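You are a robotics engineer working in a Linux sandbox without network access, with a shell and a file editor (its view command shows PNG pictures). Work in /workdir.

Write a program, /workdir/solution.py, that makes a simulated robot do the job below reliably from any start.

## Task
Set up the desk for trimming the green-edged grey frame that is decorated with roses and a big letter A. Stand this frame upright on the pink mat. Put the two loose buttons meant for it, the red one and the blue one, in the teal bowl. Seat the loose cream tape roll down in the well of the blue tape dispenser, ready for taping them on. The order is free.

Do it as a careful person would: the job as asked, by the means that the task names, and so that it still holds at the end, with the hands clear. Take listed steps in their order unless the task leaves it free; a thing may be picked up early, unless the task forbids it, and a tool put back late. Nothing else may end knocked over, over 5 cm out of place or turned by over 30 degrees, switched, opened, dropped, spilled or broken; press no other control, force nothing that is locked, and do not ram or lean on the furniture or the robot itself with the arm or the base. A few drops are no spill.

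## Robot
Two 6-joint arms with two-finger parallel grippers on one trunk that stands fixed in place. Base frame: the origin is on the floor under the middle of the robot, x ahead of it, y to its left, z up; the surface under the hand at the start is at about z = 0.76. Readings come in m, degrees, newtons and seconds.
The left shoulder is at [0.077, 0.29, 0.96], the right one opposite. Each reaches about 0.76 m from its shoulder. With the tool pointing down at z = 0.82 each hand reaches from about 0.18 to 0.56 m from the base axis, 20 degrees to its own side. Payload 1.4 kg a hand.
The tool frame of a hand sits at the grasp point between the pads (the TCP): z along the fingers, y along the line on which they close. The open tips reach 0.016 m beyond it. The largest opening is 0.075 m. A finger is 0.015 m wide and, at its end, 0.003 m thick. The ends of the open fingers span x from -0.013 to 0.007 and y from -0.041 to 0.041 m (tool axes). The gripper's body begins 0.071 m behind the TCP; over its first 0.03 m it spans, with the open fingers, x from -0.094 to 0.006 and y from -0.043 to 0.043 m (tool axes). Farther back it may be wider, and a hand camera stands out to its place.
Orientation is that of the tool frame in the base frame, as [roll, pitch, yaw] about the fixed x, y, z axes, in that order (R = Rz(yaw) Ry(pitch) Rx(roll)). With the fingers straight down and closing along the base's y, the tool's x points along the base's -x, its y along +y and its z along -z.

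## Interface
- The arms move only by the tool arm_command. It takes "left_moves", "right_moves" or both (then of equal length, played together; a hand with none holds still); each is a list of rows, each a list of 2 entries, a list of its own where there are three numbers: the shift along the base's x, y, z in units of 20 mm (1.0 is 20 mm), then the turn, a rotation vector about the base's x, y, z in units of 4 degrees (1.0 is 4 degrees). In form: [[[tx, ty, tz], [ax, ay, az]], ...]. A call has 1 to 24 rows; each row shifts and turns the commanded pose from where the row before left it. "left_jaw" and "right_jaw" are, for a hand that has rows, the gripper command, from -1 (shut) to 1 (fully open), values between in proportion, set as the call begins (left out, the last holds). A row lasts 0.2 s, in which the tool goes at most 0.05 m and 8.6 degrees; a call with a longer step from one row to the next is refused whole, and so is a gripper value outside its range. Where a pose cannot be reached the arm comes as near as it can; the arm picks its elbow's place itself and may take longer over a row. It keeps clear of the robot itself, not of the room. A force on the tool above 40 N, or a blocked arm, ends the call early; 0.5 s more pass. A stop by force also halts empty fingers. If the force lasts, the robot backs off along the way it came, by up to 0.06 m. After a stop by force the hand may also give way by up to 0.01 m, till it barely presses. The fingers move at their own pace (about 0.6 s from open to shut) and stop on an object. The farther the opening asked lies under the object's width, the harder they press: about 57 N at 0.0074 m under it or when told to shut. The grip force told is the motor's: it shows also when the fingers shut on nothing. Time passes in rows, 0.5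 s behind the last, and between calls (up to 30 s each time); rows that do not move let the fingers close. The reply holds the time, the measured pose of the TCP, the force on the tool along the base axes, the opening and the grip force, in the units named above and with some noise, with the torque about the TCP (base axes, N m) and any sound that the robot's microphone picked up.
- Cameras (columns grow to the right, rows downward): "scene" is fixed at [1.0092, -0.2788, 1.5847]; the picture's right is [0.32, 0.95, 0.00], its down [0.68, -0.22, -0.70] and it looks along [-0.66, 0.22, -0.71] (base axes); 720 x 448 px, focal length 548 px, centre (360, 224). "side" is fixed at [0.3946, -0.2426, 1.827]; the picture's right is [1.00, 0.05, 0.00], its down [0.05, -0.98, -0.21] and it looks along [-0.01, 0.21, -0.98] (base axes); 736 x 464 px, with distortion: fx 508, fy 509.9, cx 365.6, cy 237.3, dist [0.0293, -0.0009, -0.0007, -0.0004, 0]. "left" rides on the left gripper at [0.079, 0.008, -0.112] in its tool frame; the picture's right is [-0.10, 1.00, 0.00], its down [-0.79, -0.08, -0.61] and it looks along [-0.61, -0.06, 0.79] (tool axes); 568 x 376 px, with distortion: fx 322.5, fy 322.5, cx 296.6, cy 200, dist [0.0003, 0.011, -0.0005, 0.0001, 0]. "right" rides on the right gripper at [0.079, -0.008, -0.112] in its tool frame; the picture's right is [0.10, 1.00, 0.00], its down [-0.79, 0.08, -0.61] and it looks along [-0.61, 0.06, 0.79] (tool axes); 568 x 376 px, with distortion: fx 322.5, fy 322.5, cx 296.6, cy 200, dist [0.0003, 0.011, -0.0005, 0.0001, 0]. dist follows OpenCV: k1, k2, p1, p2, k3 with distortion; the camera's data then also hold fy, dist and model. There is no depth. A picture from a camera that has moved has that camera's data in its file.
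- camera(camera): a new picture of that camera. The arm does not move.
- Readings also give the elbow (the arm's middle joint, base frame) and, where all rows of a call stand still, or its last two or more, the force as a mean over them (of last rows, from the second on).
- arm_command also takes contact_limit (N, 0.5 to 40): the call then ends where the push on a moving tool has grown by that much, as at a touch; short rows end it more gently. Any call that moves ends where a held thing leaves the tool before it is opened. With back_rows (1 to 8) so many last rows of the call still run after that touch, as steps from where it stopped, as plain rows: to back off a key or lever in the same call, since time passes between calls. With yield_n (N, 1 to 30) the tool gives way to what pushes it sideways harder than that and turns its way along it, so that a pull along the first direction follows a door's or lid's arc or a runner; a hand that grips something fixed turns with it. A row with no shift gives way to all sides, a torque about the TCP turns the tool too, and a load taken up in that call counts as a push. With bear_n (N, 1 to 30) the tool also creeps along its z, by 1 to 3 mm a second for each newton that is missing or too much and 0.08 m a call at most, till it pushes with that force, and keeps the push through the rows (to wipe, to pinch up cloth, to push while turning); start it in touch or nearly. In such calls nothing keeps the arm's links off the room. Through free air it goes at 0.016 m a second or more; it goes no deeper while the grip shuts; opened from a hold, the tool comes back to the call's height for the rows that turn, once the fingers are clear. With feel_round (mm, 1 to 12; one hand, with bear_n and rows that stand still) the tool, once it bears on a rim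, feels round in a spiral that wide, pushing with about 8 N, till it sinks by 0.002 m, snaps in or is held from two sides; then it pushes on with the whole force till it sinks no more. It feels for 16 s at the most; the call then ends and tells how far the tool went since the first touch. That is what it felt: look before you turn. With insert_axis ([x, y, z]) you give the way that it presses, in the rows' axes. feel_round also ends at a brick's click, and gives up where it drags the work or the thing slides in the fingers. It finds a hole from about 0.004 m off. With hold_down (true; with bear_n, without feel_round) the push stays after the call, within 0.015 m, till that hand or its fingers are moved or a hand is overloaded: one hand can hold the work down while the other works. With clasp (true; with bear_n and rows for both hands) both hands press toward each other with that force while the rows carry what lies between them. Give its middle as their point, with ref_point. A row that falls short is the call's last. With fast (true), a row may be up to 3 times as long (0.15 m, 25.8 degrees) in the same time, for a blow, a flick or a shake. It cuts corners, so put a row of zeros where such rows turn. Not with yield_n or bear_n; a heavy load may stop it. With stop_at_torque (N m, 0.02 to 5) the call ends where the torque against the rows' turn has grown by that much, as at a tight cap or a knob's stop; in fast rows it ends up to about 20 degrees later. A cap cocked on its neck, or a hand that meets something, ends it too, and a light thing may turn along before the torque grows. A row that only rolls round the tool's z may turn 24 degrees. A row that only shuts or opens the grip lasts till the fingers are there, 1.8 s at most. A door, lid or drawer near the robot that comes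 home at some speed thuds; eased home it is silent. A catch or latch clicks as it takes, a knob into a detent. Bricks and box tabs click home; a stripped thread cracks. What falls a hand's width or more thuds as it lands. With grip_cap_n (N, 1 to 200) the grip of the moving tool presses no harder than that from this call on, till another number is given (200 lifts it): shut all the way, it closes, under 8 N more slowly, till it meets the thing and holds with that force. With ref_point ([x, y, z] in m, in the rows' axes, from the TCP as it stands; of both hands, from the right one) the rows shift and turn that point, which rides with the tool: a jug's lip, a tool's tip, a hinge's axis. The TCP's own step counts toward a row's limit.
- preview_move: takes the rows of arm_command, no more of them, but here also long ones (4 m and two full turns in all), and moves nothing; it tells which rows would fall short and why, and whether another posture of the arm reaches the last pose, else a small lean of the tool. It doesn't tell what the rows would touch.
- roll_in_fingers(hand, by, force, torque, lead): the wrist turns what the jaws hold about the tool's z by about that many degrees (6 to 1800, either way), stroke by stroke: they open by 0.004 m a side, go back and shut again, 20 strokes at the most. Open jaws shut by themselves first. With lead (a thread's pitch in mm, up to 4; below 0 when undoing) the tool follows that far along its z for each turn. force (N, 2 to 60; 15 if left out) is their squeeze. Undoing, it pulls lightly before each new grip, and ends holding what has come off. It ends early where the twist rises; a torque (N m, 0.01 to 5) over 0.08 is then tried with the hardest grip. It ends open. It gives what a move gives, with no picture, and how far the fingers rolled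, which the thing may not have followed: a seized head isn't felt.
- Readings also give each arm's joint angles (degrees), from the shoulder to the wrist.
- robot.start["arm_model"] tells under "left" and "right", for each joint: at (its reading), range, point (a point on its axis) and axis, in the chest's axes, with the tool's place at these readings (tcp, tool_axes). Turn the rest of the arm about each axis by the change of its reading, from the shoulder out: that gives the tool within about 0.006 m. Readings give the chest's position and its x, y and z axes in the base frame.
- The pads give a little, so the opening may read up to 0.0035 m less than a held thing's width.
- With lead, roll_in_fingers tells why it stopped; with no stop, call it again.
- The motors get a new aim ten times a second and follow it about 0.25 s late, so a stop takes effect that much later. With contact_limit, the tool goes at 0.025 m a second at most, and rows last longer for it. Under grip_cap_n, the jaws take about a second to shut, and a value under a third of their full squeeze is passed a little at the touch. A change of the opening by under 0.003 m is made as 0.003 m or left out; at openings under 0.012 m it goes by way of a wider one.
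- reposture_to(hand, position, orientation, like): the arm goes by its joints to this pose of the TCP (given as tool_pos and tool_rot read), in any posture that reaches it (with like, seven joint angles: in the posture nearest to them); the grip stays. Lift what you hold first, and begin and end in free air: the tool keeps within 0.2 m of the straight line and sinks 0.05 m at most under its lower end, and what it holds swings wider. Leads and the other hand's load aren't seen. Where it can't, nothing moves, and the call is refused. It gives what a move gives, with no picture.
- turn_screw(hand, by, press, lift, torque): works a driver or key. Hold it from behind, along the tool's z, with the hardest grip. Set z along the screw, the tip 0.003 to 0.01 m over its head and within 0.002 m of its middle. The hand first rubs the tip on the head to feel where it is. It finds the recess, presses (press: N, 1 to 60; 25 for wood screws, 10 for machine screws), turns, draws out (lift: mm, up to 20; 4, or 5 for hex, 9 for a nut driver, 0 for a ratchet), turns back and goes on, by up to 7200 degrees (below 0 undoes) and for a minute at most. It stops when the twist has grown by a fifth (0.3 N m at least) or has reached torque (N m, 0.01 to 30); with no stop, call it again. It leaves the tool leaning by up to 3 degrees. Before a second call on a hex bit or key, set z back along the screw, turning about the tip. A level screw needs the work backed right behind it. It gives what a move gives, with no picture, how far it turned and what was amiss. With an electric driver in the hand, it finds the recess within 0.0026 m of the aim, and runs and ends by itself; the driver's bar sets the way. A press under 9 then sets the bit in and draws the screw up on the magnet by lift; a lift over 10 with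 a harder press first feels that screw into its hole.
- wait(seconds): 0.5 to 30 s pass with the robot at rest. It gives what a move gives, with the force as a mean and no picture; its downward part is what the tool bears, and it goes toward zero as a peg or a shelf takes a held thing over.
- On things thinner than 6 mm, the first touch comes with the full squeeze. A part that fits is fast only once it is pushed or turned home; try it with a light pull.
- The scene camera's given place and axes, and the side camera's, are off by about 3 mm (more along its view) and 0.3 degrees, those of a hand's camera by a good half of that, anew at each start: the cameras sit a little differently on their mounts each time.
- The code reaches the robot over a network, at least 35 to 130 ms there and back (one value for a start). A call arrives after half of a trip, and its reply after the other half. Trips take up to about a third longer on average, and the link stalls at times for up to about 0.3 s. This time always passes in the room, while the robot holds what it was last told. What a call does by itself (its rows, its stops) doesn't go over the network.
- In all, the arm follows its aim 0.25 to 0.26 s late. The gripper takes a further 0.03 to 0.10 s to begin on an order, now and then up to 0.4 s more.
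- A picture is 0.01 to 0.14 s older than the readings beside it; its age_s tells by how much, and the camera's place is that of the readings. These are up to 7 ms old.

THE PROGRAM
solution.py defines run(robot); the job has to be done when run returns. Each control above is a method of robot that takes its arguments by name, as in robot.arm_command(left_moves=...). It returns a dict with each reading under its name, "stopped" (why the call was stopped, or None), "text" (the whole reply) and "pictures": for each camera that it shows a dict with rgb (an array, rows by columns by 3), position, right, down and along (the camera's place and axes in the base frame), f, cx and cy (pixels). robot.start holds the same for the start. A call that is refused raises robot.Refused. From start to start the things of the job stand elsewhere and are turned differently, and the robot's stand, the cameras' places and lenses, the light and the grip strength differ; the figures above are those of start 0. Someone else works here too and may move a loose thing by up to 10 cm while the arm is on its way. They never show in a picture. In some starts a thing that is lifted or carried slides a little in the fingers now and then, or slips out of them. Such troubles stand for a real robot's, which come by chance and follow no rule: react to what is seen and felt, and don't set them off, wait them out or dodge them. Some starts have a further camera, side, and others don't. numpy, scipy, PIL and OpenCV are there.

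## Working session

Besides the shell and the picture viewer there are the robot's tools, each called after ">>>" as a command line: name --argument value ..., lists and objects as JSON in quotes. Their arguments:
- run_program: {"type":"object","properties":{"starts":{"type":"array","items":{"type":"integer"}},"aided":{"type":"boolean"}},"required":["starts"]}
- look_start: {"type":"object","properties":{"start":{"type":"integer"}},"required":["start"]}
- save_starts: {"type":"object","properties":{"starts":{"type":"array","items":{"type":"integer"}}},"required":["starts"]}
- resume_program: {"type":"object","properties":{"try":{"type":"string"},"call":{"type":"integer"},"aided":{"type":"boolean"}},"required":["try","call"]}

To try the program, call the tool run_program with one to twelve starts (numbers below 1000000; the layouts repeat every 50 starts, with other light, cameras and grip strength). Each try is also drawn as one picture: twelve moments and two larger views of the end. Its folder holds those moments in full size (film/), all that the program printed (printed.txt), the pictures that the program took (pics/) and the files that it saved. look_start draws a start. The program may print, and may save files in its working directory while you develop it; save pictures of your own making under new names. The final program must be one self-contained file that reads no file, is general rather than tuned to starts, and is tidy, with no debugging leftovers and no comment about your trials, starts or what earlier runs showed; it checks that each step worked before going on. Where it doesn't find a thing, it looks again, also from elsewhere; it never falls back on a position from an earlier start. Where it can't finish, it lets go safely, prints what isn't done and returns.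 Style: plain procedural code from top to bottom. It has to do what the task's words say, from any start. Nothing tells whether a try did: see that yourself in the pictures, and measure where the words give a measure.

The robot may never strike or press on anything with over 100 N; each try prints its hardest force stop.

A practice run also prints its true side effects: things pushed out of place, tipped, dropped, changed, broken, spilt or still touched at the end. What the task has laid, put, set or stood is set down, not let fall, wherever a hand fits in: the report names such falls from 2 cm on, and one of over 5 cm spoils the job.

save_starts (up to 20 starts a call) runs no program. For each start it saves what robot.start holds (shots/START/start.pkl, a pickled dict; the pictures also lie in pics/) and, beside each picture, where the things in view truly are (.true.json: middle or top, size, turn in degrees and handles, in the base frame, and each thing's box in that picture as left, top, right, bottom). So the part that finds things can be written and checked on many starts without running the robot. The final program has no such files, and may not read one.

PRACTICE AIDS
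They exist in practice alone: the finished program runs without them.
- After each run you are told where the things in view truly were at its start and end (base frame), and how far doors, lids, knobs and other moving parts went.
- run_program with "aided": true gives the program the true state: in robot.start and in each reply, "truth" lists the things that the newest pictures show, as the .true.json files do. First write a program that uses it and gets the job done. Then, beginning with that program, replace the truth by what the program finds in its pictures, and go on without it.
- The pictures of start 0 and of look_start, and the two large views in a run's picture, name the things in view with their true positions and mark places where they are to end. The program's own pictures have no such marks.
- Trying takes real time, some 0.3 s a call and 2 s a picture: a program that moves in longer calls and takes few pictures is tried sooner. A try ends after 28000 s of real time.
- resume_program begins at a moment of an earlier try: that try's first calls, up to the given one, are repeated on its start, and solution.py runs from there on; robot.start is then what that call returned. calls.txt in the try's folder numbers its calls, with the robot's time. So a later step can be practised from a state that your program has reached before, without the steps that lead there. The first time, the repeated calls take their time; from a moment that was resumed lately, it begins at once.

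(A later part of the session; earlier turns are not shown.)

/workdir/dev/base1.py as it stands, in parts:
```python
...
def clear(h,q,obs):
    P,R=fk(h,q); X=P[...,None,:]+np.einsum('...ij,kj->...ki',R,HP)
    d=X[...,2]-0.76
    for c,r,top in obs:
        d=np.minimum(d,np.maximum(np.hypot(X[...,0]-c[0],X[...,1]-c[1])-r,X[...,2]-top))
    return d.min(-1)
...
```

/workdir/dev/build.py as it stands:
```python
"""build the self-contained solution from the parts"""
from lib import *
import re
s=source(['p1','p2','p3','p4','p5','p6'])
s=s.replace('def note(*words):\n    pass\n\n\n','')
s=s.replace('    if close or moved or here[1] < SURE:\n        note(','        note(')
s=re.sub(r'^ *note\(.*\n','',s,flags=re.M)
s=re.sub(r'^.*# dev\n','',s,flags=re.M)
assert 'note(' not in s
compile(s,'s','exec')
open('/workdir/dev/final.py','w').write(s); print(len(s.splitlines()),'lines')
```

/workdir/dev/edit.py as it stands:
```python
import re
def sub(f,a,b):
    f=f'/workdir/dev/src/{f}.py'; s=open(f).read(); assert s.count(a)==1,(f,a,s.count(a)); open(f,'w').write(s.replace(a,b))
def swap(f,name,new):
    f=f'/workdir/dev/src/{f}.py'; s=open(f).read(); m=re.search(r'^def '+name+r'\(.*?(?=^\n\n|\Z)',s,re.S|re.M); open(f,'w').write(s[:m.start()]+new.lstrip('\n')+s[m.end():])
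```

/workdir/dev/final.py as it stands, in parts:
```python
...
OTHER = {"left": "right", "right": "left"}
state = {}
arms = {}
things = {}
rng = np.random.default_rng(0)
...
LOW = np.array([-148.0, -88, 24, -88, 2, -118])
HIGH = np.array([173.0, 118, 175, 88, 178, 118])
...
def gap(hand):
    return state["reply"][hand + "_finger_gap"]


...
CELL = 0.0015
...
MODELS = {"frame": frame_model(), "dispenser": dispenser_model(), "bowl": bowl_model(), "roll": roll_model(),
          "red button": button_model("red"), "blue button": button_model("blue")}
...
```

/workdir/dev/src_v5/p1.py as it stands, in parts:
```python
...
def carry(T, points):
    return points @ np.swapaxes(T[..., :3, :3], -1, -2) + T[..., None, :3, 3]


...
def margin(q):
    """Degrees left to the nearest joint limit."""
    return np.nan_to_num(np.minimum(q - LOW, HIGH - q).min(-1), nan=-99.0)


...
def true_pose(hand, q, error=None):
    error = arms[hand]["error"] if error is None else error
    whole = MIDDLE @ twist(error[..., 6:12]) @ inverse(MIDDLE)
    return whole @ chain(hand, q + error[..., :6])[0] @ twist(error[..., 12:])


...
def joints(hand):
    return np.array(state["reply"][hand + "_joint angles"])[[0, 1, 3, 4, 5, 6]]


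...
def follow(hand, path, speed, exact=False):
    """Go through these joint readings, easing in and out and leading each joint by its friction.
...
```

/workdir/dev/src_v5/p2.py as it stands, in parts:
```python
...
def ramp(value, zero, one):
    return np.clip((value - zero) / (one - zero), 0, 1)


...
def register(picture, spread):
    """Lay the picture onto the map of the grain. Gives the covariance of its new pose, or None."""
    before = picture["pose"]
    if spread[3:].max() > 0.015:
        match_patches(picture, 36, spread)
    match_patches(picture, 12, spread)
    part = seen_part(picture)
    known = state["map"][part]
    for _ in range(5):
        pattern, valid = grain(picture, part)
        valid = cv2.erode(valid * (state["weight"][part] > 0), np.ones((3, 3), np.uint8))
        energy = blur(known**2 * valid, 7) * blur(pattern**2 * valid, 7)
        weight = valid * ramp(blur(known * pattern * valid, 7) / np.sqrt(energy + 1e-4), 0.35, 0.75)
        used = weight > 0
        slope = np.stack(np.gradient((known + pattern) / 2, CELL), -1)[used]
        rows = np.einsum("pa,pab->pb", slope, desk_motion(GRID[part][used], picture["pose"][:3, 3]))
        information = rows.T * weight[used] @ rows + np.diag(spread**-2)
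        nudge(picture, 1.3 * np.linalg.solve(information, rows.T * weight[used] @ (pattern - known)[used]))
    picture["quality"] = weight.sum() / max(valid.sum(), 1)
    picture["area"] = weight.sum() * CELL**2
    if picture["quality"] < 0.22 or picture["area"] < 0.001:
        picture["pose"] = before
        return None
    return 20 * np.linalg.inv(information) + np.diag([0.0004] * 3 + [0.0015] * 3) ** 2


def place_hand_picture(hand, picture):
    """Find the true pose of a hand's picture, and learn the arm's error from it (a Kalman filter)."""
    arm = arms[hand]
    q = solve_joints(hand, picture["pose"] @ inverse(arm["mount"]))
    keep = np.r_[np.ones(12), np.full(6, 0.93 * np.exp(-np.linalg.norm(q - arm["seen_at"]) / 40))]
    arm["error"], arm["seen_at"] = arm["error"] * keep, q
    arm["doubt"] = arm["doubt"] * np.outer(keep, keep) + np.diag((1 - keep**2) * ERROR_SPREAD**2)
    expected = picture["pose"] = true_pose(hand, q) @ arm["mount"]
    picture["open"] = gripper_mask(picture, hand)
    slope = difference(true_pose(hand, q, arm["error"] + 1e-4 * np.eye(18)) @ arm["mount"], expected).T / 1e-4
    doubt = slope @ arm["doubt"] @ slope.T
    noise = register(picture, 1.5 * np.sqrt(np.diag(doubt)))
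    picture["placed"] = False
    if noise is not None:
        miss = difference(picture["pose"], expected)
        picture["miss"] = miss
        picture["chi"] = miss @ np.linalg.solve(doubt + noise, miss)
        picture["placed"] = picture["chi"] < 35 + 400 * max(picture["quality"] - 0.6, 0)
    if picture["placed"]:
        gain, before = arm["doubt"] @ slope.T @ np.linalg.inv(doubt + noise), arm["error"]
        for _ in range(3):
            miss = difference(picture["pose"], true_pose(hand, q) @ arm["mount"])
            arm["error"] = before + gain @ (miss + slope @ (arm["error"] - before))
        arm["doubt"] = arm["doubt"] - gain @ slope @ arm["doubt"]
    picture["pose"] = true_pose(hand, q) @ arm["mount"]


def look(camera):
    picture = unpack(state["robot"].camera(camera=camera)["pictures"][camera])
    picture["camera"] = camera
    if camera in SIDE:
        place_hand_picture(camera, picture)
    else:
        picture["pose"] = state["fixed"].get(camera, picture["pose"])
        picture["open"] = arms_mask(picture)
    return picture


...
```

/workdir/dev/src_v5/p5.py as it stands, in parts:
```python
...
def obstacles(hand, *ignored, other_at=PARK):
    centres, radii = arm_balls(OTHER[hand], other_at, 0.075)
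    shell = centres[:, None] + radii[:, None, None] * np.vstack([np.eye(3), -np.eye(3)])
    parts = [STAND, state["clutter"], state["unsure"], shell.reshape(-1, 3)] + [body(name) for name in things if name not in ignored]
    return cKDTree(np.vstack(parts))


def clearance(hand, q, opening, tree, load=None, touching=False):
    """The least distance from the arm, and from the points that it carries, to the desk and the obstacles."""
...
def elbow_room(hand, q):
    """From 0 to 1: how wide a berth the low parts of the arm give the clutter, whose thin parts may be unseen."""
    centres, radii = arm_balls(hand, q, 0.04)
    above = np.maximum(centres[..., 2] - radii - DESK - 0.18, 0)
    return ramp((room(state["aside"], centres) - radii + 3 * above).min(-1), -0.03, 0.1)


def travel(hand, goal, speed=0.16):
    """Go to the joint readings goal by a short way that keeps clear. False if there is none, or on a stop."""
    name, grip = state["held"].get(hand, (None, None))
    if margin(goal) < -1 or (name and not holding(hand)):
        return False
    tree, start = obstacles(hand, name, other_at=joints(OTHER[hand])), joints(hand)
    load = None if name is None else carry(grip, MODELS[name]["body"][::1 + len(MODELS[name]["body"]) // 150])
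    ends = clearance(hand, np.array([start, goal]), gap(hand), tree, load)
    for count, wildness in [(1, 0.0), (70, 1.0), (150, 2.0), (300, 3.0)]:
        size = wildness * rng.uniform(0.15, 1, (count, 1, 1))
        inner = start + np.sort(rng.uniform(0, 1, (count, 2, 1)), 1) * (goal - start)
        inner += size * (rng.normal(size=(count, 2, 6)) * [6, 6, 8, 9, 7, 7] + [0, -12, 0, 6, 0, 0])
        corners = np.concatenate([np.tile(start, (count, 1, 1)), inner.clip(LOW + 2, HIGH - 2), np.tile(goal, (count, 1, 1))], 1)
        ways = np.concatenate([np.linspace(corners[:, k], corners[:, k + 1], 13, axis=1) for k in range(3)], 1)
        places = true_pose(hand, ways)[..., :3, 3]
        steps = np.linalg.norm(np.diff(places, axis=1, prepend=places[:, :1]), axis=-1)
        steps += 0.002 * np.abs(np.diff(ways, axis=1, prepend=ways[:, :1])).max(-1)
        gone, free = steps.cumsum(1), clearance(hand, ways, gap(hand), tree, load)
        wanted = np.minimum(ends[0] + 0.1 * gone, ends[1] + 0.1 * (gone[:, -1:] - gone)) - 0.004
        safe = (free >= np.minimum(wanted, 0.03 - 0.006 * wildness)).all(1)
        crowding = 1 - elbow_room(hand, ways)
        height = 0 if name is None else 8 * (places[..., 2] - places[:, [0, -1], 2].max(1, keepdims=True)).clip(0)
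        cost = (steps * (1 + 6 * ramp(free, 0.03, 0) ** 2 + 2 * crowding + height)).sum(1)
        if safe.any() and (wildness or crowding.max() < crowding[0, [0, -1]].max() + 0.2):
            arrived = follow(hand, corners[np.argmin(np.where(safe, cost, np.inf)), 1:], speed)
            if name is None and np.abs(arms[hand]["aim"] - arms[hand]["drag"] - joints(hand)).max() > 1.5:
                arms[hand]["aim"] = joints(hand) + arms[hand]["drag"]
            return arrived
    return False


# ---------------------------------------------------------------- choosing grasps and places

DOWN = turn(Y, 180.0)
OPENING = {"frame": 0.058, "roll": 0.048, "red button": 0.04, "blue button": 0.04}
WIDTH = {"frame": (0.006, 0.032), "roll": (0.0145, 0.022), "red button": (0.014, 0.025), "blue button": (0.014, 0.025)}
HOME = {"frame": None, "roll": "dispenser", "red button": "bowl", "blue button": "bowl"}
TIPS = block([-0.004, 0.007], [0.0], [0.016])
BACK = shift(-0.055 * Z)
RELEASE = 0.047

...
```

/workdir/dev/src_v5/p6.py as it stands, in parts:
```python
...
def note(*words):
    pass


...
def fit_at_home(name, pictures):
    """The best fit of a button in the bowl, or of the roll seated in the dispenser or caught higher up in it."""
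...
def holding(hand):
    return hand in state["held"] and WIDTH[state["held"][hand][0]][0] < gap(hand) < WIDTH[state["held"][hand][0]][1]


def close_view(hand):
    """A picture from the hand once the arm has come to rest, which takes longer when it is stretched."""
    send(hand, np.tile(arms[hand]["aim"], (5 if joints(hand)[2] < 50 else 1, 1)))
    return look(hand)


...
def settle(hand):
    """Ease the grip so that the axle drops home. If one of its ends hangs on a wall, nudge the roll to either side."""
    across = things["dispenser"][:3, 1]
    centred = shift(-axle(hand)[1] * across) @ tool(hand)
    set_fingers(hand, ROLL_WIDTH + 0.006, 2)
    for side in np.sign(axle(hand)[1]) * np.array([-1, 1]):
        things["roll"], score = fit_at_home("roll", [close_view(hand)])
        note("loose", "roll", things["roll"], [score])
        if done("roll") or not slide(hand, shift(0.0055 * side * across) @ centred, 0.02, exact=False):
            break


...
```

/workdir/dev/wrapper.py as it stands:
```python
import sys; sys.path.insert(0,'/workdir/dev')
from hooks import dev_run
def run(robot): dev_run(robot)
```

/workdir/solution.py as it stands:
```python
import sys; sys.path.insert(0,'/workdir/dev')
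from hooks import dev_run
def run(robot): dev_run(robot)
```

View /workdir/start0/pics/000_scene.png

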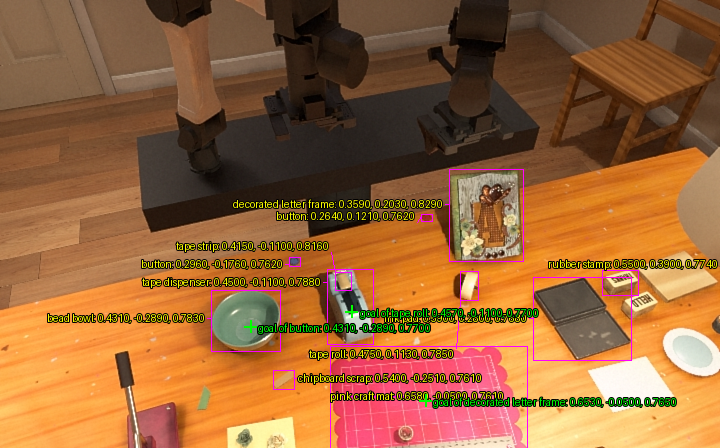

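```bash
cd /workdir/dev; python3 - <<'E'
from edit import *
swap('p5','travel','''
def travel(hand, goal, speed=0.16):
    """Go to the joint readings goal by a short way that keeps clear, and low with a load. False if there is none, or on a stop."""
    name, grip = state["held"].get(hand, (None, None))
    if margin(goal) < -1 or (name and not holding(hand)):
        return False
    tree, start = obstacles(hand, name, other_at=joints(OTHER[hand])), joints(hand)
    load = None if name is None else carry(grip, MODELS[name]["body"][::1 + len(MODELS[name]["body"]) // 150])
    ends = clearance(hand, np.array([start, goal]), gap(hand), tree, load)

    def best_way(bends, least):
        """Of these pairs of bends, the one that makes the best way, and how crowded that way is. None if none keeps clear."""
        bends = bends.clip(LOW + 2, HIGH - 2)
        corners = [np.tile(start, (len(bends), 1)), bends[:, 0], bends[:, 1], np.tile(goal, (len(bends), 1))]
        ways = np.concatenate([np.linspace(a, b, 13, axis=1) for a, b in zip(corners, corners[1:])], 1)
        places = true_pose(hand, ways)[..., :3, 3]
        steps = np.linalg.norm(np.diff(places, axis=1, prepend=places[:, :1]), axis=-1)
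        steps += 0.002 * np.abs(np.diff(ways, axis=1, prepend=ways[:, :1])).max(-1)
        gone, free = steps.cumsum(1), clearance(hand, ways, gap(hand), tree, load)
        wanted = np.minimum(ends[0] + 0.1 * gone, ends[1] + 0.1 * (gone[:, -1:] - gone)) - 0.004
        safe = (free >= np.minimum(wanted, least)).all(1)
        crowding = 1 - elbow_room(hand, ways)
        height = 0 if name is None else 8 * (places[..., 2] - places[:, [0, -1], 2].max(1, keepdims=True)).clip(0)
        cost = (steps * (1 + 6 * ramp(free, 0.03, 0) ** 2 + 2 * crowding + height)).sum(1)
        best = np.argmin(np.where(safe, cost, np.inf))
        return bends[best] if safe[best] else None, crowding[best].max() - crowding[best, [0, -1]].max()

    def stir(count):
        return rng.normal(size=(count, 2, 6)) * [6, 6, 8, 9, 7, 7]

    for count, wildness in [(1, 0.0), (70, 1.0), (150, 2.0), (300, 3.0)]:
        least = 0.03 - 0.006 * wildness
        direct = start + np.sort(rng.uniform(0, 1, (count, 2, 1)), 1) * (goal - start)
        detour = wildness * rng.uniform(0.15, 1, (count, 1, 1)) * (stir(count) + [0, -12, 0, 6, 0, 0])
        bends, crowded = best_way(direct + detour, least)
        if bends is not None and (wildness or crowded < 0.2):
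            break
    else:
        return False
    for size in (0.6, 0.4, 0.25) if name and wildness else ():
        bends = best_way(bends + size * np.linspace(0, 1, 60)[:, None, None] * stir(60), least)[0]
    arrived = follow(hand, np.vstack([bends, goal]), speed)
    if name is None and np.abs(arms[hand]["aim"] - arms[hand]["drag"] - joints(hand)).max() > 1.5:
        arms[hand]["aim"] = joints(hand) + arms[hand]["drag"]
    return arrived
''')
# tidy the debug fields
sub('p2','''    picture["area"] = weight.sum() * CELL**2
    if picture["quality"] < 0.22 or picture["area"] < 0.001:''','''    picture["area"] = weight.sum() * CELL**2  # dev
    if picture["quality"] < 0.22 or weight.sum() * CELL**2 < 0.001:''')
sub('p2','''        picture["miss"] = miss
        picture["chi"] = miss @ np.linalg.solve(doubt + noise, miss)
        picture["placed"] = picture["chi"] < 35 + 400 * max(picture["quality"] - 0.6, 0)''','''        surprise = miss @ np.linalg.solve(doubt + noise, miss)
        picture["miss"], picture["chi"] = miss, surprise  # dev
        picture["placed"] = surprise < 35 + 400 * max(picture["quality"] - 0.6, 0)''')
sub('p2','''    picture["camera"] = camera
''','''    picture["camera"] = camera  # dev
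''')
sub('p6','''        things["roll"], score = fit_at_home("roll", [close_view(hand)])
        note("loose", "roll", things["roll"], [score])''','''        things["roll"] = fit_at_home("roll", [close_view(hand)])[0]
        note("loose", "roll", things["roll"], [0])''')
E
grep -n '"camera"' src/*.py; cp wrapper.py ../solution.py; python3 build.py; ls inject.txt
```

```text
src/p2.py:221:    picture["camera"] = camera  # dev
1567 linesls: cannot access 'inject.txt': No such file or directory
```

>>> run_program --starts '[88,86,59,73,100,101,102,103,104,105,106,107]' --aided true

```text
start 88: the program ran to its end; ended at 307 s after 177 calls; force stops 0; side effects: none; picture: runs/025_start88/film.png
truly, at the start (base frame, m): decorated letter frame middle [0.35, 0.142, 0.829], turned -88.0 degrees; pink craft mat middle [0.607, 0.183, 0.761], turned -58.0 degrees; button middle [0.244, 0.064, 0.762], turned -58.0 degrees; bead bowl middle [0.564, -0.231, 0.783], turned 150.0 degrees; button middle [0.445, -0.144, 0.762], turned -179.0 degrees; tape roll middle [0.46, 0.05, 0.785], turned -35.0 degrees; tape dispenser well top [0.507, -0.002, 0.77], turned -45.0 degrees; frame strut middle [0.398, 0.148, 0.8], turned to 59.5 degrees (shut 0.0, open 60.0); tape strip middle [0.477, -0.032, 0.816], turned -45.0 degrees; ink pad middle [0.325, 0.368, 0.768], turned -45.0 degrees; tape dispenser middle [0.502, -0.007, 0.788], turned -45.0 degrees; rubber stamp middle [0.219, 0.417, 0.774], turned -45.0 degrees; rubber stamp middle [0.258, 0.456, 0.774], turned -40.0 degrees; middle desk drawer middle [0.447, 0.022, 0.653], slid to 0.0 (shut 0.0, open 0.32); chipboard card middle [0.417, 0.467, 0.761], turned -49.0 degrees; sequin pot lid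 middle [0.666, 0.173, 0.778], turned -45.0 degrees
truly, at the end (base frame, m): decorated letter frame middle [0.604, 0.138, 0.83], turned -161.0 degrees; pink craft mat middle [0.607, 0.183, 0.761], turned -58.0 degrees; button middle [0.56, -0.228, 0.769], turned 117.0 degrees; bead bowl middle [0.564, -0.231, 0.783], turned 150.0 degrees; button middle [0.564, -0.235, 0.772], turned -90.0 degrees; tape roll middle [0.507, -0.002, 0.795], turned -43.0 degrees; tape dispenser well top [0.507, -0.002, 0.77], turned -45.0 degrees; paint dauber middle [0.23, 0.598, 0.801], turned -45.0 degrees; bead jar lid middle [0.339, 0.707, 0.849], turned -45.0 degrees; rubber stamp middle [0.258, 0.456, 0.774], turned -40.0 degrees; rubber stamp middle [0.219, 0.417, 0.774], turned -45.0 degrees; wooden plaque middle [0.145, 0.513, 0.766], turned -42.0 degrees; paint palette middle [0.311, 0.552, 0.765], turned -45.0 degrees; bead jar middle [0.339, 0.707, 0.806], turned -45.0 degrees; ink pad middle [0.325, 0.368, 0.768], turned -45.0 degrees; sanding block middle [0.042, 0.608, 0.775], turned 45.0 degrees
truly, parts that move: frame strut turns from 0 (shut) to 60 (open) degrees: 59.5 at the start, 59.5 to 59.9 on the way, 59.9 at the end; middle desk drawer slides from 0 (shut) to 320 (open) mm: 0 at the start, 0 to 0 on the way, 0 at the end; trinket box lid turns from 0 (shut) to 105 (open) degrees: -0 at the start, -0 to -0 on the way, -0 at the end; hole press lever turns from 0 (shut) to 30 (open) degrees: -0 at the start, -0 to -0 on the way, -0 at the end; hole press pin slides from 0 (shut) to 22 (open) mm: -0 at the start, -0 to -0 on the way, -0 at the end
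Done.

start 86: the program ran to its end; ended at 298 s after 176 calls; force stops 0; side effects: none; picture: runs/025_start86/film.png
truly, at the start (base frame, m): decorated letter frame middle [0.275, 0.331, 0.828], turned 3.0 degrees; pink craft mat middle [0.608, 0.05, 0.761], turned -103.0 degrees; button middle [0.413, 0.135, 0.762], turned -99.0 degrees; bead bowl middle [0.362, -0.168, 0.783], turned -141.0 degrees; button middle [0.202, -0.105, 0.762], turned 58.0 degrees; tape roll middle [0.336, 0.161, 0.785], turned -161.0 degrees; tape dispenser well top [0.407, -0.01, 0.77], turned -90.0 degrees; hole press lever middle [0.516, -0.36, 0.895], turned to -0.0 degrees (shut 0.0, open 30.0); tape strip middle [0.365, -0.01, 0.816], turned -90.0 degrees; tape dispenser middle [0.4, -0.01, 0.788], turned -90.0 degrees; chipboard scrap middle [0.482, -0.279, 0.761], turned -20.0 degrees; hole press pin middle [0.565, -0.36, 0.83], slid to -0.0 (shut 0.0, open 0.022); chipboard scrap middle [0.49, -0.151, 0.761], turned -65.0 degrees; hole press middle [0.553, -0.36, 0.81], turned -90.0 degrees; self-adhesive rose middle [0.57, -0.23, 0.766], turned -16.0 degrees; waxed backing card middle [0.58, -0.207, 0.76], turned -98.0 degrees
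truly, at the end (base frame, m): decorated letter frame middle [0.568, -0.009, 0.83], turned 0.0 degrees; pink craft mat middle [0.608, 0.05, 0.761], turned -103.0 degrees; button middle [0.36, -0.166, 0.769], turned -161.0 degrees; bead bowl middle [0.362, -0.168, 0.783], turned -141.0 degrees; button middle [0.364, -0.169, 0.772], turned 97.0 degrees; tape roll middle [0.407, -0.011, 0.795], turned -90.0 degrees; tape dispenser well top [0.407, -0.01, 0.77], turned -90.0 degrees; embosser crank middle [0.493, -0.64, 0.872], turned to 0.0 degrees (shut 0.0, open 720.0); hole press lever middle [0.516, -0.36, 0.895], turned to -0.0 degrees (shut 0.0, open 30.0)
truly, parts that move: hole press lever turns from 0 (shut) to 30 (open) degrees: -0 at the start, -0 to -0 on the way, -0 at the end; hole press pin slides from 0 (shut) to 22 (open) mm: -0 at the start, -0 to -0 on the way, -0 at the end; embosser crank turns from 0 (shut) to 720 (open) degrees: 0 at the start, 0 to 0 on the way, 0 at the end; middle desk drawer slides from 0 (shut) to 320 (open) mm: 0 at the start, 0 to 0 on the way, 0 at the end; left desk drawer slides from 0 (shut) to 320 (open) mm: 0 at the start, 0 to 0 on the way, 0 at the end; frame strut turns from 0 (shut) to 60 (open) degrees: 59.9 at the start, 59.8 to 59.9 on the way, 59.8 at the end
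Done.

start 59: the program ran to its end; ended at 295 s after 178 calls; force stops 0; side effects: none; picture: runs/025_start59/film.png
truly, at the start (base frame, m): decorated letter frame middle [0.422, 0.272, 0.829], turned 105.0 degrees; pink craft mat middle [0.708, -0.05, 0.761], turned -103.0 degrees; button middle [0.544, 0.005, 0.762], turned -96.0 degrees; bead bowl middle [0.426, -0.387, 0.783], turned 41.0 degrees; button middle [0.322, -0.097, 0.762], turned -105.0 degrees; tape roll middle [0.427, 0.095, 0.785], turned -111.0 degrees; tape dispenser well top [0.507, -0.11, 0.77], turned -90.0 degrees; tape strip middle [0.465, -0.11, 0.816], turned -90.0 degrees; frame strut middle [0.377, 0.256, 0.8], turned to 59.5 degrees (shut 0.0, open 60.0); tape dispenser middle [0.5, -0.11, 0.788], turned -90.0 degrees; chipboard scrap middle [0.59, -0.251, 0.761], turned -65.0 degrees; rubber stamp middle [0.6, 0.39, 0.774], turned -90.0 degrees; left desk drawer middle [0.482, 0.5, 0.653], slid to 0.0 (shut 0.0, open 0.32); middle desk drawer middle [0.481, -0.05, 0.653], slid to 0.0 (shut 0.0, open 0.32); wooden plaque middle [0.615, 0.51, 0.766], turned -87.0 degrees; chipboard scrap middle [0.582, -0.38, 0.761], turned -20.0 degrees
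truly, at the end (base frame, m): decorated letter frame middle [0.709, 0.003, 0.831], turned 81.0 degrees; pink craft mat middle [0.708, -0.05, 0.761], turned -103.0 degrees; bead bowl middle [0.426, -0.387, 0.783], turned 41.0 degrees; button middle [0.427, -0.386, 0.772], turned 137.0 degrees; tape roll middle [0.507, -0.11, 0.795], turned -91.0 degrees; tape dispenser well top [0.507, -0.11, 0.77], turned -90.0 degrees; hole press lever middle [0.616, -0.46, 0.895], turned to -0.0 degrees (shut 0.0, open 30.0)
truly, parts that move: frame strut turns from 0 (shut) to 60 (open) degrees: 59.5 at the start, 59.5 to 59.9 on the way, 59.7 at the end; left desk drawer slides from 0 (shut) to 320 (open) mm: 0 at the start, 0 to 0 on the way, 0 at the end; middle desk drawer slides from 0 (shut) to 320 (open) mm: 0 at the start, 0 to 0 on the way, 0 at the end; hole press lever turns from 0 (shut) to 30 (open) degrees: -0 at the start, -0 to -0 on the way, -0 at the end; hole press pin slides from 0 (shut) to 22 (open) mm: -0 at the start, -0 to -0 on the way, -0 at the end; pencil box lid turns from 0 (shut) to 100 (open) degrees: -0 at the start, -0 to -0 on the way, -0 at the end; right desk drawer slides from 0 (shut) to 320 (open) mm: 0 at the start, 0 to 0 on the way, 0 at the end
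Done.

start 73: the program ran to its end; ended at 414 s after 257 calls; force stops 0; side effects: none; picture: runs/025_start73/film.png
truly, at the start (base frame, m): decorated letter frame middle [0.319, 0.122, 0.829], turned 94.0 degrees; pink craft mat middle [0.748, 0.183, 0.761], turned -58.0 degrees; button middle [0.558, -0.109, 0.762], turned -16.0 degrees; bead bowl middle [0.709, -0.237, 0.783], turned 64.0 degrees; button middle [0.508, -0.09, 0.762], turned 109.0 degrees; tape roll middle [0.513, 0.071, 0.785], turned 84.0 degrees; tape dispenser well top [0.649, -0.002, 0.77], turned -45.0 degrees; frame strut middle [0.272, 0.114, 0.8], turned to 59.5 degrees (shut 0.0, open 60.0); ink pad middle [0.466, 0.368, 0.768], turned -45.0 degrees; rubber stamp middle [0.36, 0.417, 0.774], turned -45.0 degrees; tape strip middle [0.619, -0.032, 0.816], turned -45.0 degrees; rubber stamp middle [0.399, 0.456, 0.774], turned -40.0 degrees; tape dispenser middle [0.643, -0.007, 0.788], turned -45.0 degrees; wooden plaque middle [0.286, 0.513, 0.766], turned -42.0 degrees
truly, at the end (base frame, m): decorated letter frame middle [0.701, 0.222, 0.831], turned 120.0 degrees; pink craft mat middle [0.748, 0.183, 0.761], turned -58.0 degrees; button middle [0.713, -0.241, 0.772], turned -153.0 degrees; bead bowl middle [0.709, -0.238, 0.783], turned 63.0 degrees; tape roll middle [0.649, -0.001, 0.795], turned 134.0 degrees; tape dispenser well top [0.649, -0.002, 0.77], turned -45.0 degrees; wooden plaque middle [0.286, 0.513, 0.766], turned -42.0 degrees; sanding block middle [0.184, 0.608, 0.775], turned 45.0 degrees; paint dauber middle [0.371, 0.598, 0.801], turned -45.0 degrees; rubber stamp middle [0.36, 0.417, 0.774], turned -45.0 degrees; rubber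 stamp middle [0.399, 0.456, 0.774], turned -40.0 degrees; sponge middle [0.113, 0.693, 0.776]; bead jar lid middle [0.481, 0.707, 0.849], turned -45.0 degrees; paint palette middle [0.452, 0.552, 0.765], turned -45.0 degrees
truly, parts that move: frame strut turns from 0 (shut) to 60 (open) degrees: 59.5 at the start, 58.2 to 59.9 on the way, 58.2 at the end; left desk drawer slides from 0 (shut) to 320 (open) mm: 0 at the start, 0 to 0 on the way, 0 at the end; middle desk drawer slides from 0 (shut) to 320 (open) mm: 0 at the start, 0 to 0 on the way, 0 at the end; trinket box lid turns from 0 (shut) to 105 (open) degrees: -0 at the start, -0 to -0 on the way, -0 at the end; hole press lever turns from 0 (shut) to 30 (open) degrees: -0 at the start, -0 to -0 on the way, -0 at the end; hole press pin slides from 0 (shut) to 22 (open) mm: -0 at the start, -0 to -0 on the way, -0 at the end
Done.

start 100: the program ran to its end; ended at 373 s after 206 calls; force stops 0; side effects: none; picture: runs/025_start100/film.png
truly, at the start (base frame, m): decorated letter frame middle [0.359, 0.203, 0.829], turned 79.0 degrees; pink craft mat middle [0.658, -0.05, 0.761], turned -103.0 degrees; button middle [0.264, 0.121, 0.762], turned -127.0 degrees; bead bowl middle [0.431, -0.289, 0.783], turned -86.0 degrees; button middle [0.296, -0.176, 0.762], turned 26.0 degrees; tape roll middle [0.475, 0.113, 0.785], turned 49.0 degrees; tape dispenser well top [0.457, -0.11, 0.77], turned -90.0 degrees; frame strut middle [0.312, 0.208, 0.8], turned to 59.5 degrees (shut 0.0, open 60.0); tape strip middle [0.415, -0.11, 0.816], turned -90.0 degrees; tape dispenser middle [0.45, -0.11, 0.788], turned -90.0 degrees; chipboard scrap middle [0.54, -0.251, 0.761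], turned -65.0 degrees; ink pad middle [0.59, 0.28, 0.768], turned -90.0 degrees; middle desk drawer middle [0.431, -0.05, 0.653], slid to 0.0 (shut 0.0, open 0.32); chipboard scrap middle [0.532, -0.38, 0.761], turned -20.0 degrees; hole press lever middle [0.566, -0.46, 0.895], turned to -0.0 degrees (shut 0.0, open 30.0); rubber stamp middle [0.55, 0.39, 0.774], turned -90.0 degrees
truly, at the end (base frame, m): decorated letter frame middle [0.654, 0.004, 0.831], turned 71.0 degrees; pink craft mat middle [0.658, -0.05, 0.761], turned -103.0 degrees; button middle [0.433, -0.292, 0.769], turned -158.0 degrees; bead bowl middle [0.431, -0.289, 0.783], turned -86.0 degrees; button middle [0.427, -0.29, 0.772], turned 56.0 degrees; tape roll middle [0.458, -0.111, 0.795], turned 90.0 degrees; tape dispenser well top [0.457, -0.11, 0.77], turned -90.0 degrees; hole press lever middle [0.566, -0.46, 0.895], turned to -0.0 degrees (shut 0.0, open 30.0)
truly, parts that move: frame strut turns from 0 (shut) to 60 (open) degrees: 59.5 at the start, 59.2 to 59.9 on the way, 59.2 at the end; middle desk drawer slides from 0 (shut) to 320 (open) mm: 0 at the start, 0 to 0 on the way, 0 at the end; hole press lever turns from 0 (shut) to 30 (open) degrees: -0 at the start, -0 to -0 on the way, -0 at the end; hole press pin slides from 0 (shut) to 22 (open) mm: -0 at the start, -0 to -0 on the way, -0 at the end; left desk drawer slides from 0 (shut) to 320 (open) mm: 0 at the start, 0 to 0 on the way, 0 at the end
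Done.

start 101: the program ran to its end; ended at 309 s after 189 calls; force stops 0; side effects: none; picture: runs/025_start101/film.png
truly, at the start (base frame, m): decorated letter frame middle [0.425, 0.215, 0.829], turned -179.0 degrees; pink craft mat middle [0.658, 0.0, 0.761], turned -103.0 degrees; button middle [0.348, 0.126, 0.762], turned -154.0 degrees; bead bowl middle [0.402, -0.335, 0.783], turned 166.0 degrees; button middle [0.295, -0.116, 0.762], turned -7.0 degrees; tape roll middle [0.414, 0.086, 0.785], turned -14.0 degrees; tape dispenser well top [0.457, -0.06, 0.77], turned -90.0 degrees; tape strip middle [0.415, -0.06, 0.816], turned -90.0 degrees; tape dispenser middle [0.45, -0.06, 0.788], turned -90.0 degrees; chipboard scrap middle [0.54, -0.201, 0.761], turned -65.0 degrees; rubber stamp middle [0.55, 0.44, 0.774], turned -90.0 degrees; chipboard scrap middle [0.532, -0.329, 0.761], turned -20.0 degrees; hole press lever middle [0.566, -0.41, 0.895], turned to -0.0 degrees (shut 0.0, open 30.0); frame strut middle [0.43, 0.167, 0.8], turned to 59.5 degrees (shut 0.0, open 60.0); wooden plaque middle [0.565, 0.56, 0.766], turned -87.0 degrees; ink pad middle [0.59, 0.33, 0.768], turned -90.0 degrees
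truly, at the end (base frame, m): decorated letter frame middle [0.633, 0.052, 0.831], turned 142.0 degrees; pink craft mat middle [0.658, 0.0, 0.761], turned -103.0 degrees; bead bowl middle [0.402, -0.335, 0.783], turned 166.0 degrees; button middle [0.403, -0.333, 0.772], turned 160.0 degrees; tape roll middle [0.457, -0.059, 0.795], turned -91.0 degrees; tape dispenser well top [0.457, -0.06, 0.77], turned -90.0 degrees; hole press lever middle [0.566, -0.41, 0.895], turned to -0.0 degrees (shut 0.0, open 30.0); embosser crank middle [0.543, -0.69, 0.872], turned to 0.0 degrees (shut 0.0, open 720.0)
truly, parts that move: hole press lever turns from 0 (shut) to 30 (open) degrees: -0 at the start, -0 to -0 on the way, -0 at the end; frame strut turns from 0 (shut) to 60 (open) degrees: 59.5 at the start, 59.4 to 59.9 on the way, 59.4 at the end; embosser crank turns from 0 (shut) to 720 (open) degrees: 0 at the start, 0 to 0 on the way, 0 at the end; middle desk drawer slides from 0 (shut) to 320 (open) mm: 0 at the start, 0 to 0 on the way, 0 at the end; hole press pin slides from 0 (shut) to 22 (open) mm: -0 at the start, -0 to -0 on the way, -0 at the end
Done.

start 102: the program ran to its end; ended at 293 s after 172 calls; force stops 0; side effects: none; picture: runs/025_start102/film.png
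truly, at the start (base frame, m): decorated letter frame middle [0.373, 0.296, 0.829], turned 98.0 degrees; pink craft mat middle [0.658, 0.05, 0.761], turned -103.0 degrees; button middle [0.333, 0.194, 0.762], turned -176.0 degrees; bead bowl middle [0.343, -0.201, 0.783], turned -89.0 degrees; button middle [0.346, 0.032, 0.762], turned 117.0 degrees; tape roll middle [0.41, 0.075, 0.785], turned 41.0 degrees; tape dispenser well top [0.457, -0.01, 0.77], turned -90.0 degrees; tape strip middle [0.415, -0.01, 0.816], turned -90.0 degrees; tape dispenser middle [0.45, -0.01, 0.788], turned -90.0 degrees; frame strut middle [0.327, 0.285, 0.8], turned to 59.5 degrees (shut 0.0, open 60.0); chipboard scrap middle [0.54, -0.151, 0.761], turned -65.0 degrees; chipboard scrap middle [0.532, -0.279, 0.761], turned -20.0 degrees; hole press lever middle [0.566, -0.36, 0.895], turned to -0.0 degrees (shut 0.0, open 30.0); rubber stamp middle [0.55, 0.49, 0.774], turned -90.0 degrees; middle desk drawer middle [0.431, 0.05, 0.653], slid to 0.0 (shut 0.0, open 0.32); self-adhesive rose middle [0.62, -0.23, 0.766], turned -16.0 degrees
truly, at the end (base frame, m): decorated letter frame middle [0.656, 0.107, 0.831], turned 71.0 degrees; pink craft mat middle [0.658, 0.05, 0.761], turned -103.0 degrees; bead bowl middle [0.343, -0.201, 0.783], turned -89.0 degrees; button middle [0.343, -0.205, 0.772], turned 89.0 degrees; tape roll middle [0.458, -0.009, 0.795], turned 89.0 degrees; tape dispenser well top [0.457, -0.01, 0.77], turned -90.0 degrees; embosser crank middle [0.543, -0.64, 0.872], turned to 0.0 degrees (shut 0.0, open 720.0); hole press lever middle [0.566, -0.36, 0.895], turned to -0.0 degrees (shut 0.0, open 30.0)
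truly, parts that move: frame strut turns from 0 (shut) to 60 (open) degrees: 59.5 at the start, 59.3 to 59.9 on the way, 59.3 at the end; hole press lever turns from 0 (shut) to 30 (open) degrees: -0 at the start, -0 to -0 on the way, -0 at the end; middle desk drawer slides from 0 (shut) to 320 (open) mm: 0 at the start, 0 to 0 on the way, 0 at the end; embosser crank turns from 0 (shut) to 720 (open) degrees: 0 at the start, 0 to 0 on the way, 0 at the end; hole press pin slides from 0 (shut) to 22 (open) mm: -0 at the start, -0 to -0 on the way, -0 at the end; left desk drawer slides from 0 (shut) to 320 (open) mm: 0 at the start, 0 to 0 on the way, 0 at the end
Done.

start 103: the program ran to its end; ended at 584 s after 231 calls; force stops 0; side effects: letter frame tipped; picture: runs/025_start103/film.png
truly, at the start (base frame, m): decorated letter frame middle [0.412, 0.292, 0.829], turned 154.0 degrees; pink craft mat middle [0.708, 0.05, 0.761], turned -103.0 degrees; button middle [0.542, 0.126, 0.762], turned -169.0 degrees; bead bowl middle [0.413, -0.233, 0.783], turned 122.0 degrees; button middle [0.34, 0.041, 0.762], turned -178.0 degrees; tape roll middle [0.444, 0.123, 0.785], turned 152.0 degrees; tape dispenser well top [0.507, -0.01, 0.77], turned -90.0 degrees; tape strip middle [0.465, -0.01, 0.816], turned -90.0 degrees; tape dispenser middle [0.5, -0.01, 0.788], turned -90.0 degrees; frame strut middle [0.394, 0.247, 0.8], turned to 59.5 degrees (shut 0.0, open 60.0); chipboard scrap middle [0.59, -0.151, 0.761], turned -65.0 degrees; rubber stamp middle [0.6, 0.49, 0.774], turned -90.0 degrees; left desk drawer middle [0.481, 0.6, 0.653], slid to 0.0 (shut 0.0, open 0.32); middle desk drawer middle [0.481, 0.05, 0.653],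 slid to 0.0 (shut 0.0, open 0.32); chipboard scrap middle [0.582, -0.279, 0.761], turned -20.0 degrees
truly, at the end (base frame, m): decorated letter frame middle [0.422, 0.187, 0.825], turned 140.0 degrees; pink craft mat middle [0.708, 0.05, 0.761], turned -103.0 degrees; button middle [0.411, -0.231, 0.769], turned 131.0 degrees; bead bowl middle [0.413, -0.233, 0.783], turned 122.0 degrees; button middle [0.41, -0.236, 0.772], turned -87.0 degrees; tape roll middle [0.316, 0.135, 0.776], turned 11.0 degrees; tape dispenser well top [0.507, -0.01, 0.77], turned -90.0 degrees
truly, parts that move: frame strut turns from 0 (shut) to 60 (open) degrees: 59.5 at the start, 58.2 to 59.5 on the way, 58.2 at the end; left desk drawer slides from 0 (shut) to 320 (open) mm: 0 at the start, 0 to 0 on the way, 0 at the end; middle desk drawer slides from 0 (shut) to 320 (open) mm: 0 at the start, 0 to 0 on the way, 0 at the end; hole press lever turns from 0 (shut) to 30 (open) degrees: -0 at the start, -0 to -0 on the way, -0 at the end; hole press pin slides from 0 (shut) to 22 (open) mm: -0 at the start, -0 to -0 on the way, -0 at the end; embosser crank turns from 0 (shut) to 720 (open) degrees: 0 at the start, 0 to 0 on the way, 0 at the end
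Not done: the tape roll is not seated in the dispenser; the frame does not stand on the mat.

start 104: the program ran to its end; ended at 307 s after 183 calls; force stops 0; side effects: none; picture: runs/025_start104/film.png
truly, at the start (base frame, m): decorated letter frame middle [0.444, 0.298, 0.829], turned 5.0 degrees; pink craft mat middle [0.708, 0.0, 0.761], turned -103.0 degrees; button middle [0.364, 0.187, 0.762], turned -71.0 degrees; bead bowl middle [0.485, -0.264, 0.783], turned -107.0 degrees; button middle [0.358, -0.088, 0.762], turned 49.0 degrees; tape roll middle [0.434, 0.071, 0.785], turned 157.0 degrees; tape dispenser well top [0.507, -0.06, 0.77], turned -90.0 degrees; tape strip middle [0.465, -0.06, 0.816], turned -90.0 degrees; tape dispenser middle [0.5, -0.06, 0.788], turned -90.0 degrees; chipboard scrap middle [0.59, -0.201, 0.761], turned -65.0 degrees; middle desk drawer middle [0.481, 0.0, 0.653], slid to 0.0 (shut 0.0, open 0.32); chipboard scrap middle [0.582, -0.33, 0.761], turned -20.0 degrees; hole press lever middle [0.616, -0.41, 0.895], turned to -0.0 degrees (shut 0.0, open 30.0); ink pad middle [0.64, 0.33, 0.768], turned -90.0 degrees
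truly, at the end (base frame, m): decorated letter frame middle [0.7, 0.052, 0.831], turned 69.0 degrees; pink craft mat middle [0.708, 0.0, 0.761], turned -103.0 degrees; button middle [0.486, -0.268, 0.769], turned -165.0 degrees; bead bowl middle [0.485, -0.264, 0.783], turned -107.0 degrees; button middle [0.496, -0.259, 0.772], turned 33.0 degrees; tape roll middle [0.507, -0.06, 0.795], turned 90.0 degrees; tape dispenser well top [0.507, -0.06, 0.77], turned -90.0 degrees
truly, parts that move: middle desk drawer slides from 0 (shut) to 320 (open) mm: 0 at the start, 0 to 0 on the way, 0 at the end; hole press lever turns from 0 (shut) to 30 (open) degrees: -0 at the start, -0 to -0 on the way, -0 at the end; hole press pin slides from 0 (shut) to 22 (open) mm: -0 at the start, -0 to -0 on the way, -0 at the end; left desk drawer slides from 0 (shut) to 320 (open) mm: 0 at the start, 0 to 0 on the way, 0 at the end; frame strut turns from 0 (shut) to 60 (open) degrees: 59.5 at the start, 59.5 to 59.9 on the way, 59.7 at the end; pencil box lid turns from 0 (shut) to 100 (open) degrees: -0 at the start, -0 to -0 on the way, -0 at the end
Done.

start 105: the program ran to its end; ended at 299 s after 177 calls; force stops 0; side effects: none; picture: runs/025_start105/film.png
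truly, at the start (base frame, m): decorated letter frame middle [0.486, 0.263, 0.829], turned 19.0 degrees; pink craft mat middle [0.758, -0.1, 0.761], turned -103.0 degrees; button middle [0.398, -0.047, 0.762], turned -172.0 degrees; bead bowl middle [0.416, -0.298, 0.783], turned 6.0 degrees; button middle [0.426, -0.121, 0.762], turned -30.0 degrees; tape roll middle [0.535, 0.003, 0.785], turned -48.0 degrees; tape dispenser well top [0.557, -0.16, 0.77], turned -90.0 degrees; tape strip middle [0.515, -0.16, 0.816], turned -90.0 degrees; frame strut middle [0.466, 0.306, 0.8], turned to 59.5 degrees (shut 0.0, open 60.0); tape dispenser middle [0.55, -0.16, 0.788], turned -90.0 degrees; left desk drawer middle [0.532, 0.45, 0.653], slid to 0.0 (shut 0.0, open 0.32); middle desk drawer middle [0.531, -0.1, 0.653], slid to 0.0 (shut 0.0, open 0.32); rubber stamp middle [0.65, 0.34, 0.774], turned -90.0 degrees; wooden plaque middle [0.665, 0.46, 0.766], turned -87.0 degrees; chipboard scrap middle [0.64, -0.301, 0.761], turned -65.0 degrees
truly, at the end (base frame, m): decorated letter frame middle [0.737, -0.049, 0.83], turned 9.0 degrees; pink craft mat middle [0.758, -0.1, 0.761], turned -103.0 degrees; bead bowl middle [0.416, -0.298, 0.783], turned 6.0 degrees; button middle [0.415, -0.297, 0.772], turned -136.0 degrees; tape roll middle [0.558, -0.16, 0.795], turned -88.0 degrees; tape dispenser well top [0.557, -0.16, 0.77], turned -90.0 degrees
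truly, parts that move: frame strut turns from 0 (shut) to 60 (open) degrees: 59.5 at the start, 59.5 to 59.9 on the way, 59.8 at the end; left desk drawer slides from 0 (shut) to 320 (open) mm: 0 at the start, 0 to 0 on the way, 0 at the end; middle desk drawer slides from 0 (shut) to 320 (open) mm: 0 at the start, 0 to 0 on the way, 0 at the end; hole press lever turns from 0 (shut) to 30 (open) degrees: -0 at the start, -0 to -0 on the way, -0 at the end
Done.

start 106: the program ran to its end; ended at 380 s after 201 calls; force stops 0; side effects: none; picture: runs/025_start106/film.png
truly, at the start (base frame, m): decorated letter frame middle [0.414, 0.386, 0.829], turned 13.0 degrees; pink craft mat middle [0.708, 0.05, 0.761], turned -103.0 degrees; button middle [0.442, 0.237, 0.762], turned 107.0 degrees; bead bowl middle [0.399, -0.204, 0.783], turned 141.0 degrees; button middle [0.43, -0.087, 0.762], turned 66.0 degrees; tape roll middle [0.49, 0.114, 0.785], turned 159.0 degrees; tape dispenser well top [0.507, -0.01, 0.77], turned -90.0 degrees; frame strut middle [0.4, 0.431, 0.8], turned to 59.5 degrees (shut 0.0, open 60.0); tape strip middle [0.465, -0.01, 0.816], turned -90.0 degrees; tape dispenser middle [0.5, -0.01, 0.788], turned -90.0 degrees; chipboard scrap middle [0.59, -0.151, 0.761], turned -65.0 degrees; rubber stamp middle [0.6, 0.49, 0.774], turned -90.0 degrees; left desk drawer middle [0.482, 0.6, 0.653], slid to 0.0 (shut 0.0, open 0.32); middle desk drawer middle [0.481, 0.05, 0.653], slid to 0.0 (shut 0.0, open 0.32)
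truly, at the end (base frame, m): decorated letter frame middle [0.704, 0.11, 0.831], turned 74.0 degrees; pink craft mat middle [0.708, 0.05, 0.761], turned -103.0 degrees; bead bowl middle [0.399, -0.204, 0.783], turned 141.0 degrees; button middle [0.395, -0.199, 0.772], turned 86.0 degrees; tape roll middle [0.507, -0.01, 0.795], turned 90.0 degrees; tape dispenser well top [0.507, -0.01, 0.77], turned -90.0 degrees
truly, parts that move: frame strut turns from 0 (shut) to 60 (open) degrees: 59.5 at the start, 59.4 to 59.9 on the way, 59.5 at the end; left desk drawer slides from 0 (shut) to 320 (open) mm: 0 at the start, 0 to 0 on the way, 0 at the end; middle desk drawer slides from 0 (shut) to 320 (open) mm: 0 at the start, 0 to 0 on the way, 0 at the end; hole press lever turns from 0 (shut) to 30 (open) degrees: -0 at the start, -0 to -0 on the way, -0 at the end; hole press pin slides from 0 (shut) to 22 (open) mm: -0 at the start, -0 to -0 on the way, -0 at the end
Done.

start 107: the program ran to its end; ended at 293 s after 172 calls; force stops 0; side effects: none; picture: runs/025_start107/film.png
truly, at the start (base frame, m): decorated letter frame middle [0.409, 0.205, 0.829], turned -117.0 degrees; pink craft mat middle [0.658, 0.0, 0.761], turned -103.0 degrees; button middle [0.278, 0.066, 0.762], turned -97.0 degrees; bead bowl middle [0.428, -0.348, 0.783], turned 39.0 degrees; button middle [0.384, -0.22, 0.762], turned -136.0 degrees; tape roll middle [0.415, 0.049, 0.785], turned 108.0 degrees; tape dispenser well top [0.457, -0.06, 0.77], turned -90.0 degrees; tape strip middle [0.415, -0.06, 0.816], turned -90.0 degrees; tape dispenser middle [0.45, -0.06, 0.788], turned -90.0 degrees; frame strut middle [0.453, 0.186, 0.8],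 turned to 59.5 degrees (shut 0.0, open 60.0); chipboard scrap middle [0.54, -0.201, 0.761], turned -65.0 degrees; chipboard scrap middle [0.532, -0.33, 0.761], turned -20.0 degrees; middle desk drawer middle [0.431, 0.0, 0.653], slid to 0.0 (shut 0.0, open 0.32); hole press lever middle [0.566, -0.41, 0.895], turned to -0.0 degrees (shut 0.0, open 30.0); self-adhesive rose middle [0.62, -0.28, 0.766], turned -16.0 degrees; self-adhesive rose middle [0.64, -0.235, 0.766], turned -53.0 degrees
truly, at the end (base frame, m): decorated letter frame middle [0.629, 0.008, 0.831], turned 152.0 degrees; pink craft mat middle [0.658, 0.0, 0.761], turned -103.0 degrees; button middle [0.429, -0.352, 0.769], turned -11.0 degrees; bead bowl middle [0.428, -0.348, 0.783], turned 39.0 degrees; button middle [0.427, -0.353, 0.772], turned -46.0 degrees; tape roll middle [0.458, -0.06, 0.795], turned 89.0 degrees; tape dispenser well top [0.457, -0.06, 0.77], turned -90.0 degrees; hole press lever middle [0.566, -0.41, 0.895], turned to -0.0 degrees (shut 0.0, open 30.0); embosser crank middle [0.543, -0.69, 0.872], turned to 0.0 degrees (shut 0.0, open 720.0)
truly, parts that move: frame strut turns from 0 (shut) to 60 (open) degrees: 59.5 at the start, 58.8 to 59.9 on the way, 58.8 at the end; middle desk drawer slides from 0 (shut) to 320 (open) mm: 0 at the start, 0 to 0 on the way, 0 at the end; hole press lever turns from 0 (shut) to 30 (open) degrees: -0 at the start, -0 to -0 on the way, -0 at the end; embosser crank turns from 0 (shut) to 720 (open) degrees: 0 at the start, 0 to 0 on the way, 0 at the end; hole press pin slides from 0 (shut) to 22 (open) mm: -0 at the start, -0 to -0 on the way, -0 at the end
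Done.
```

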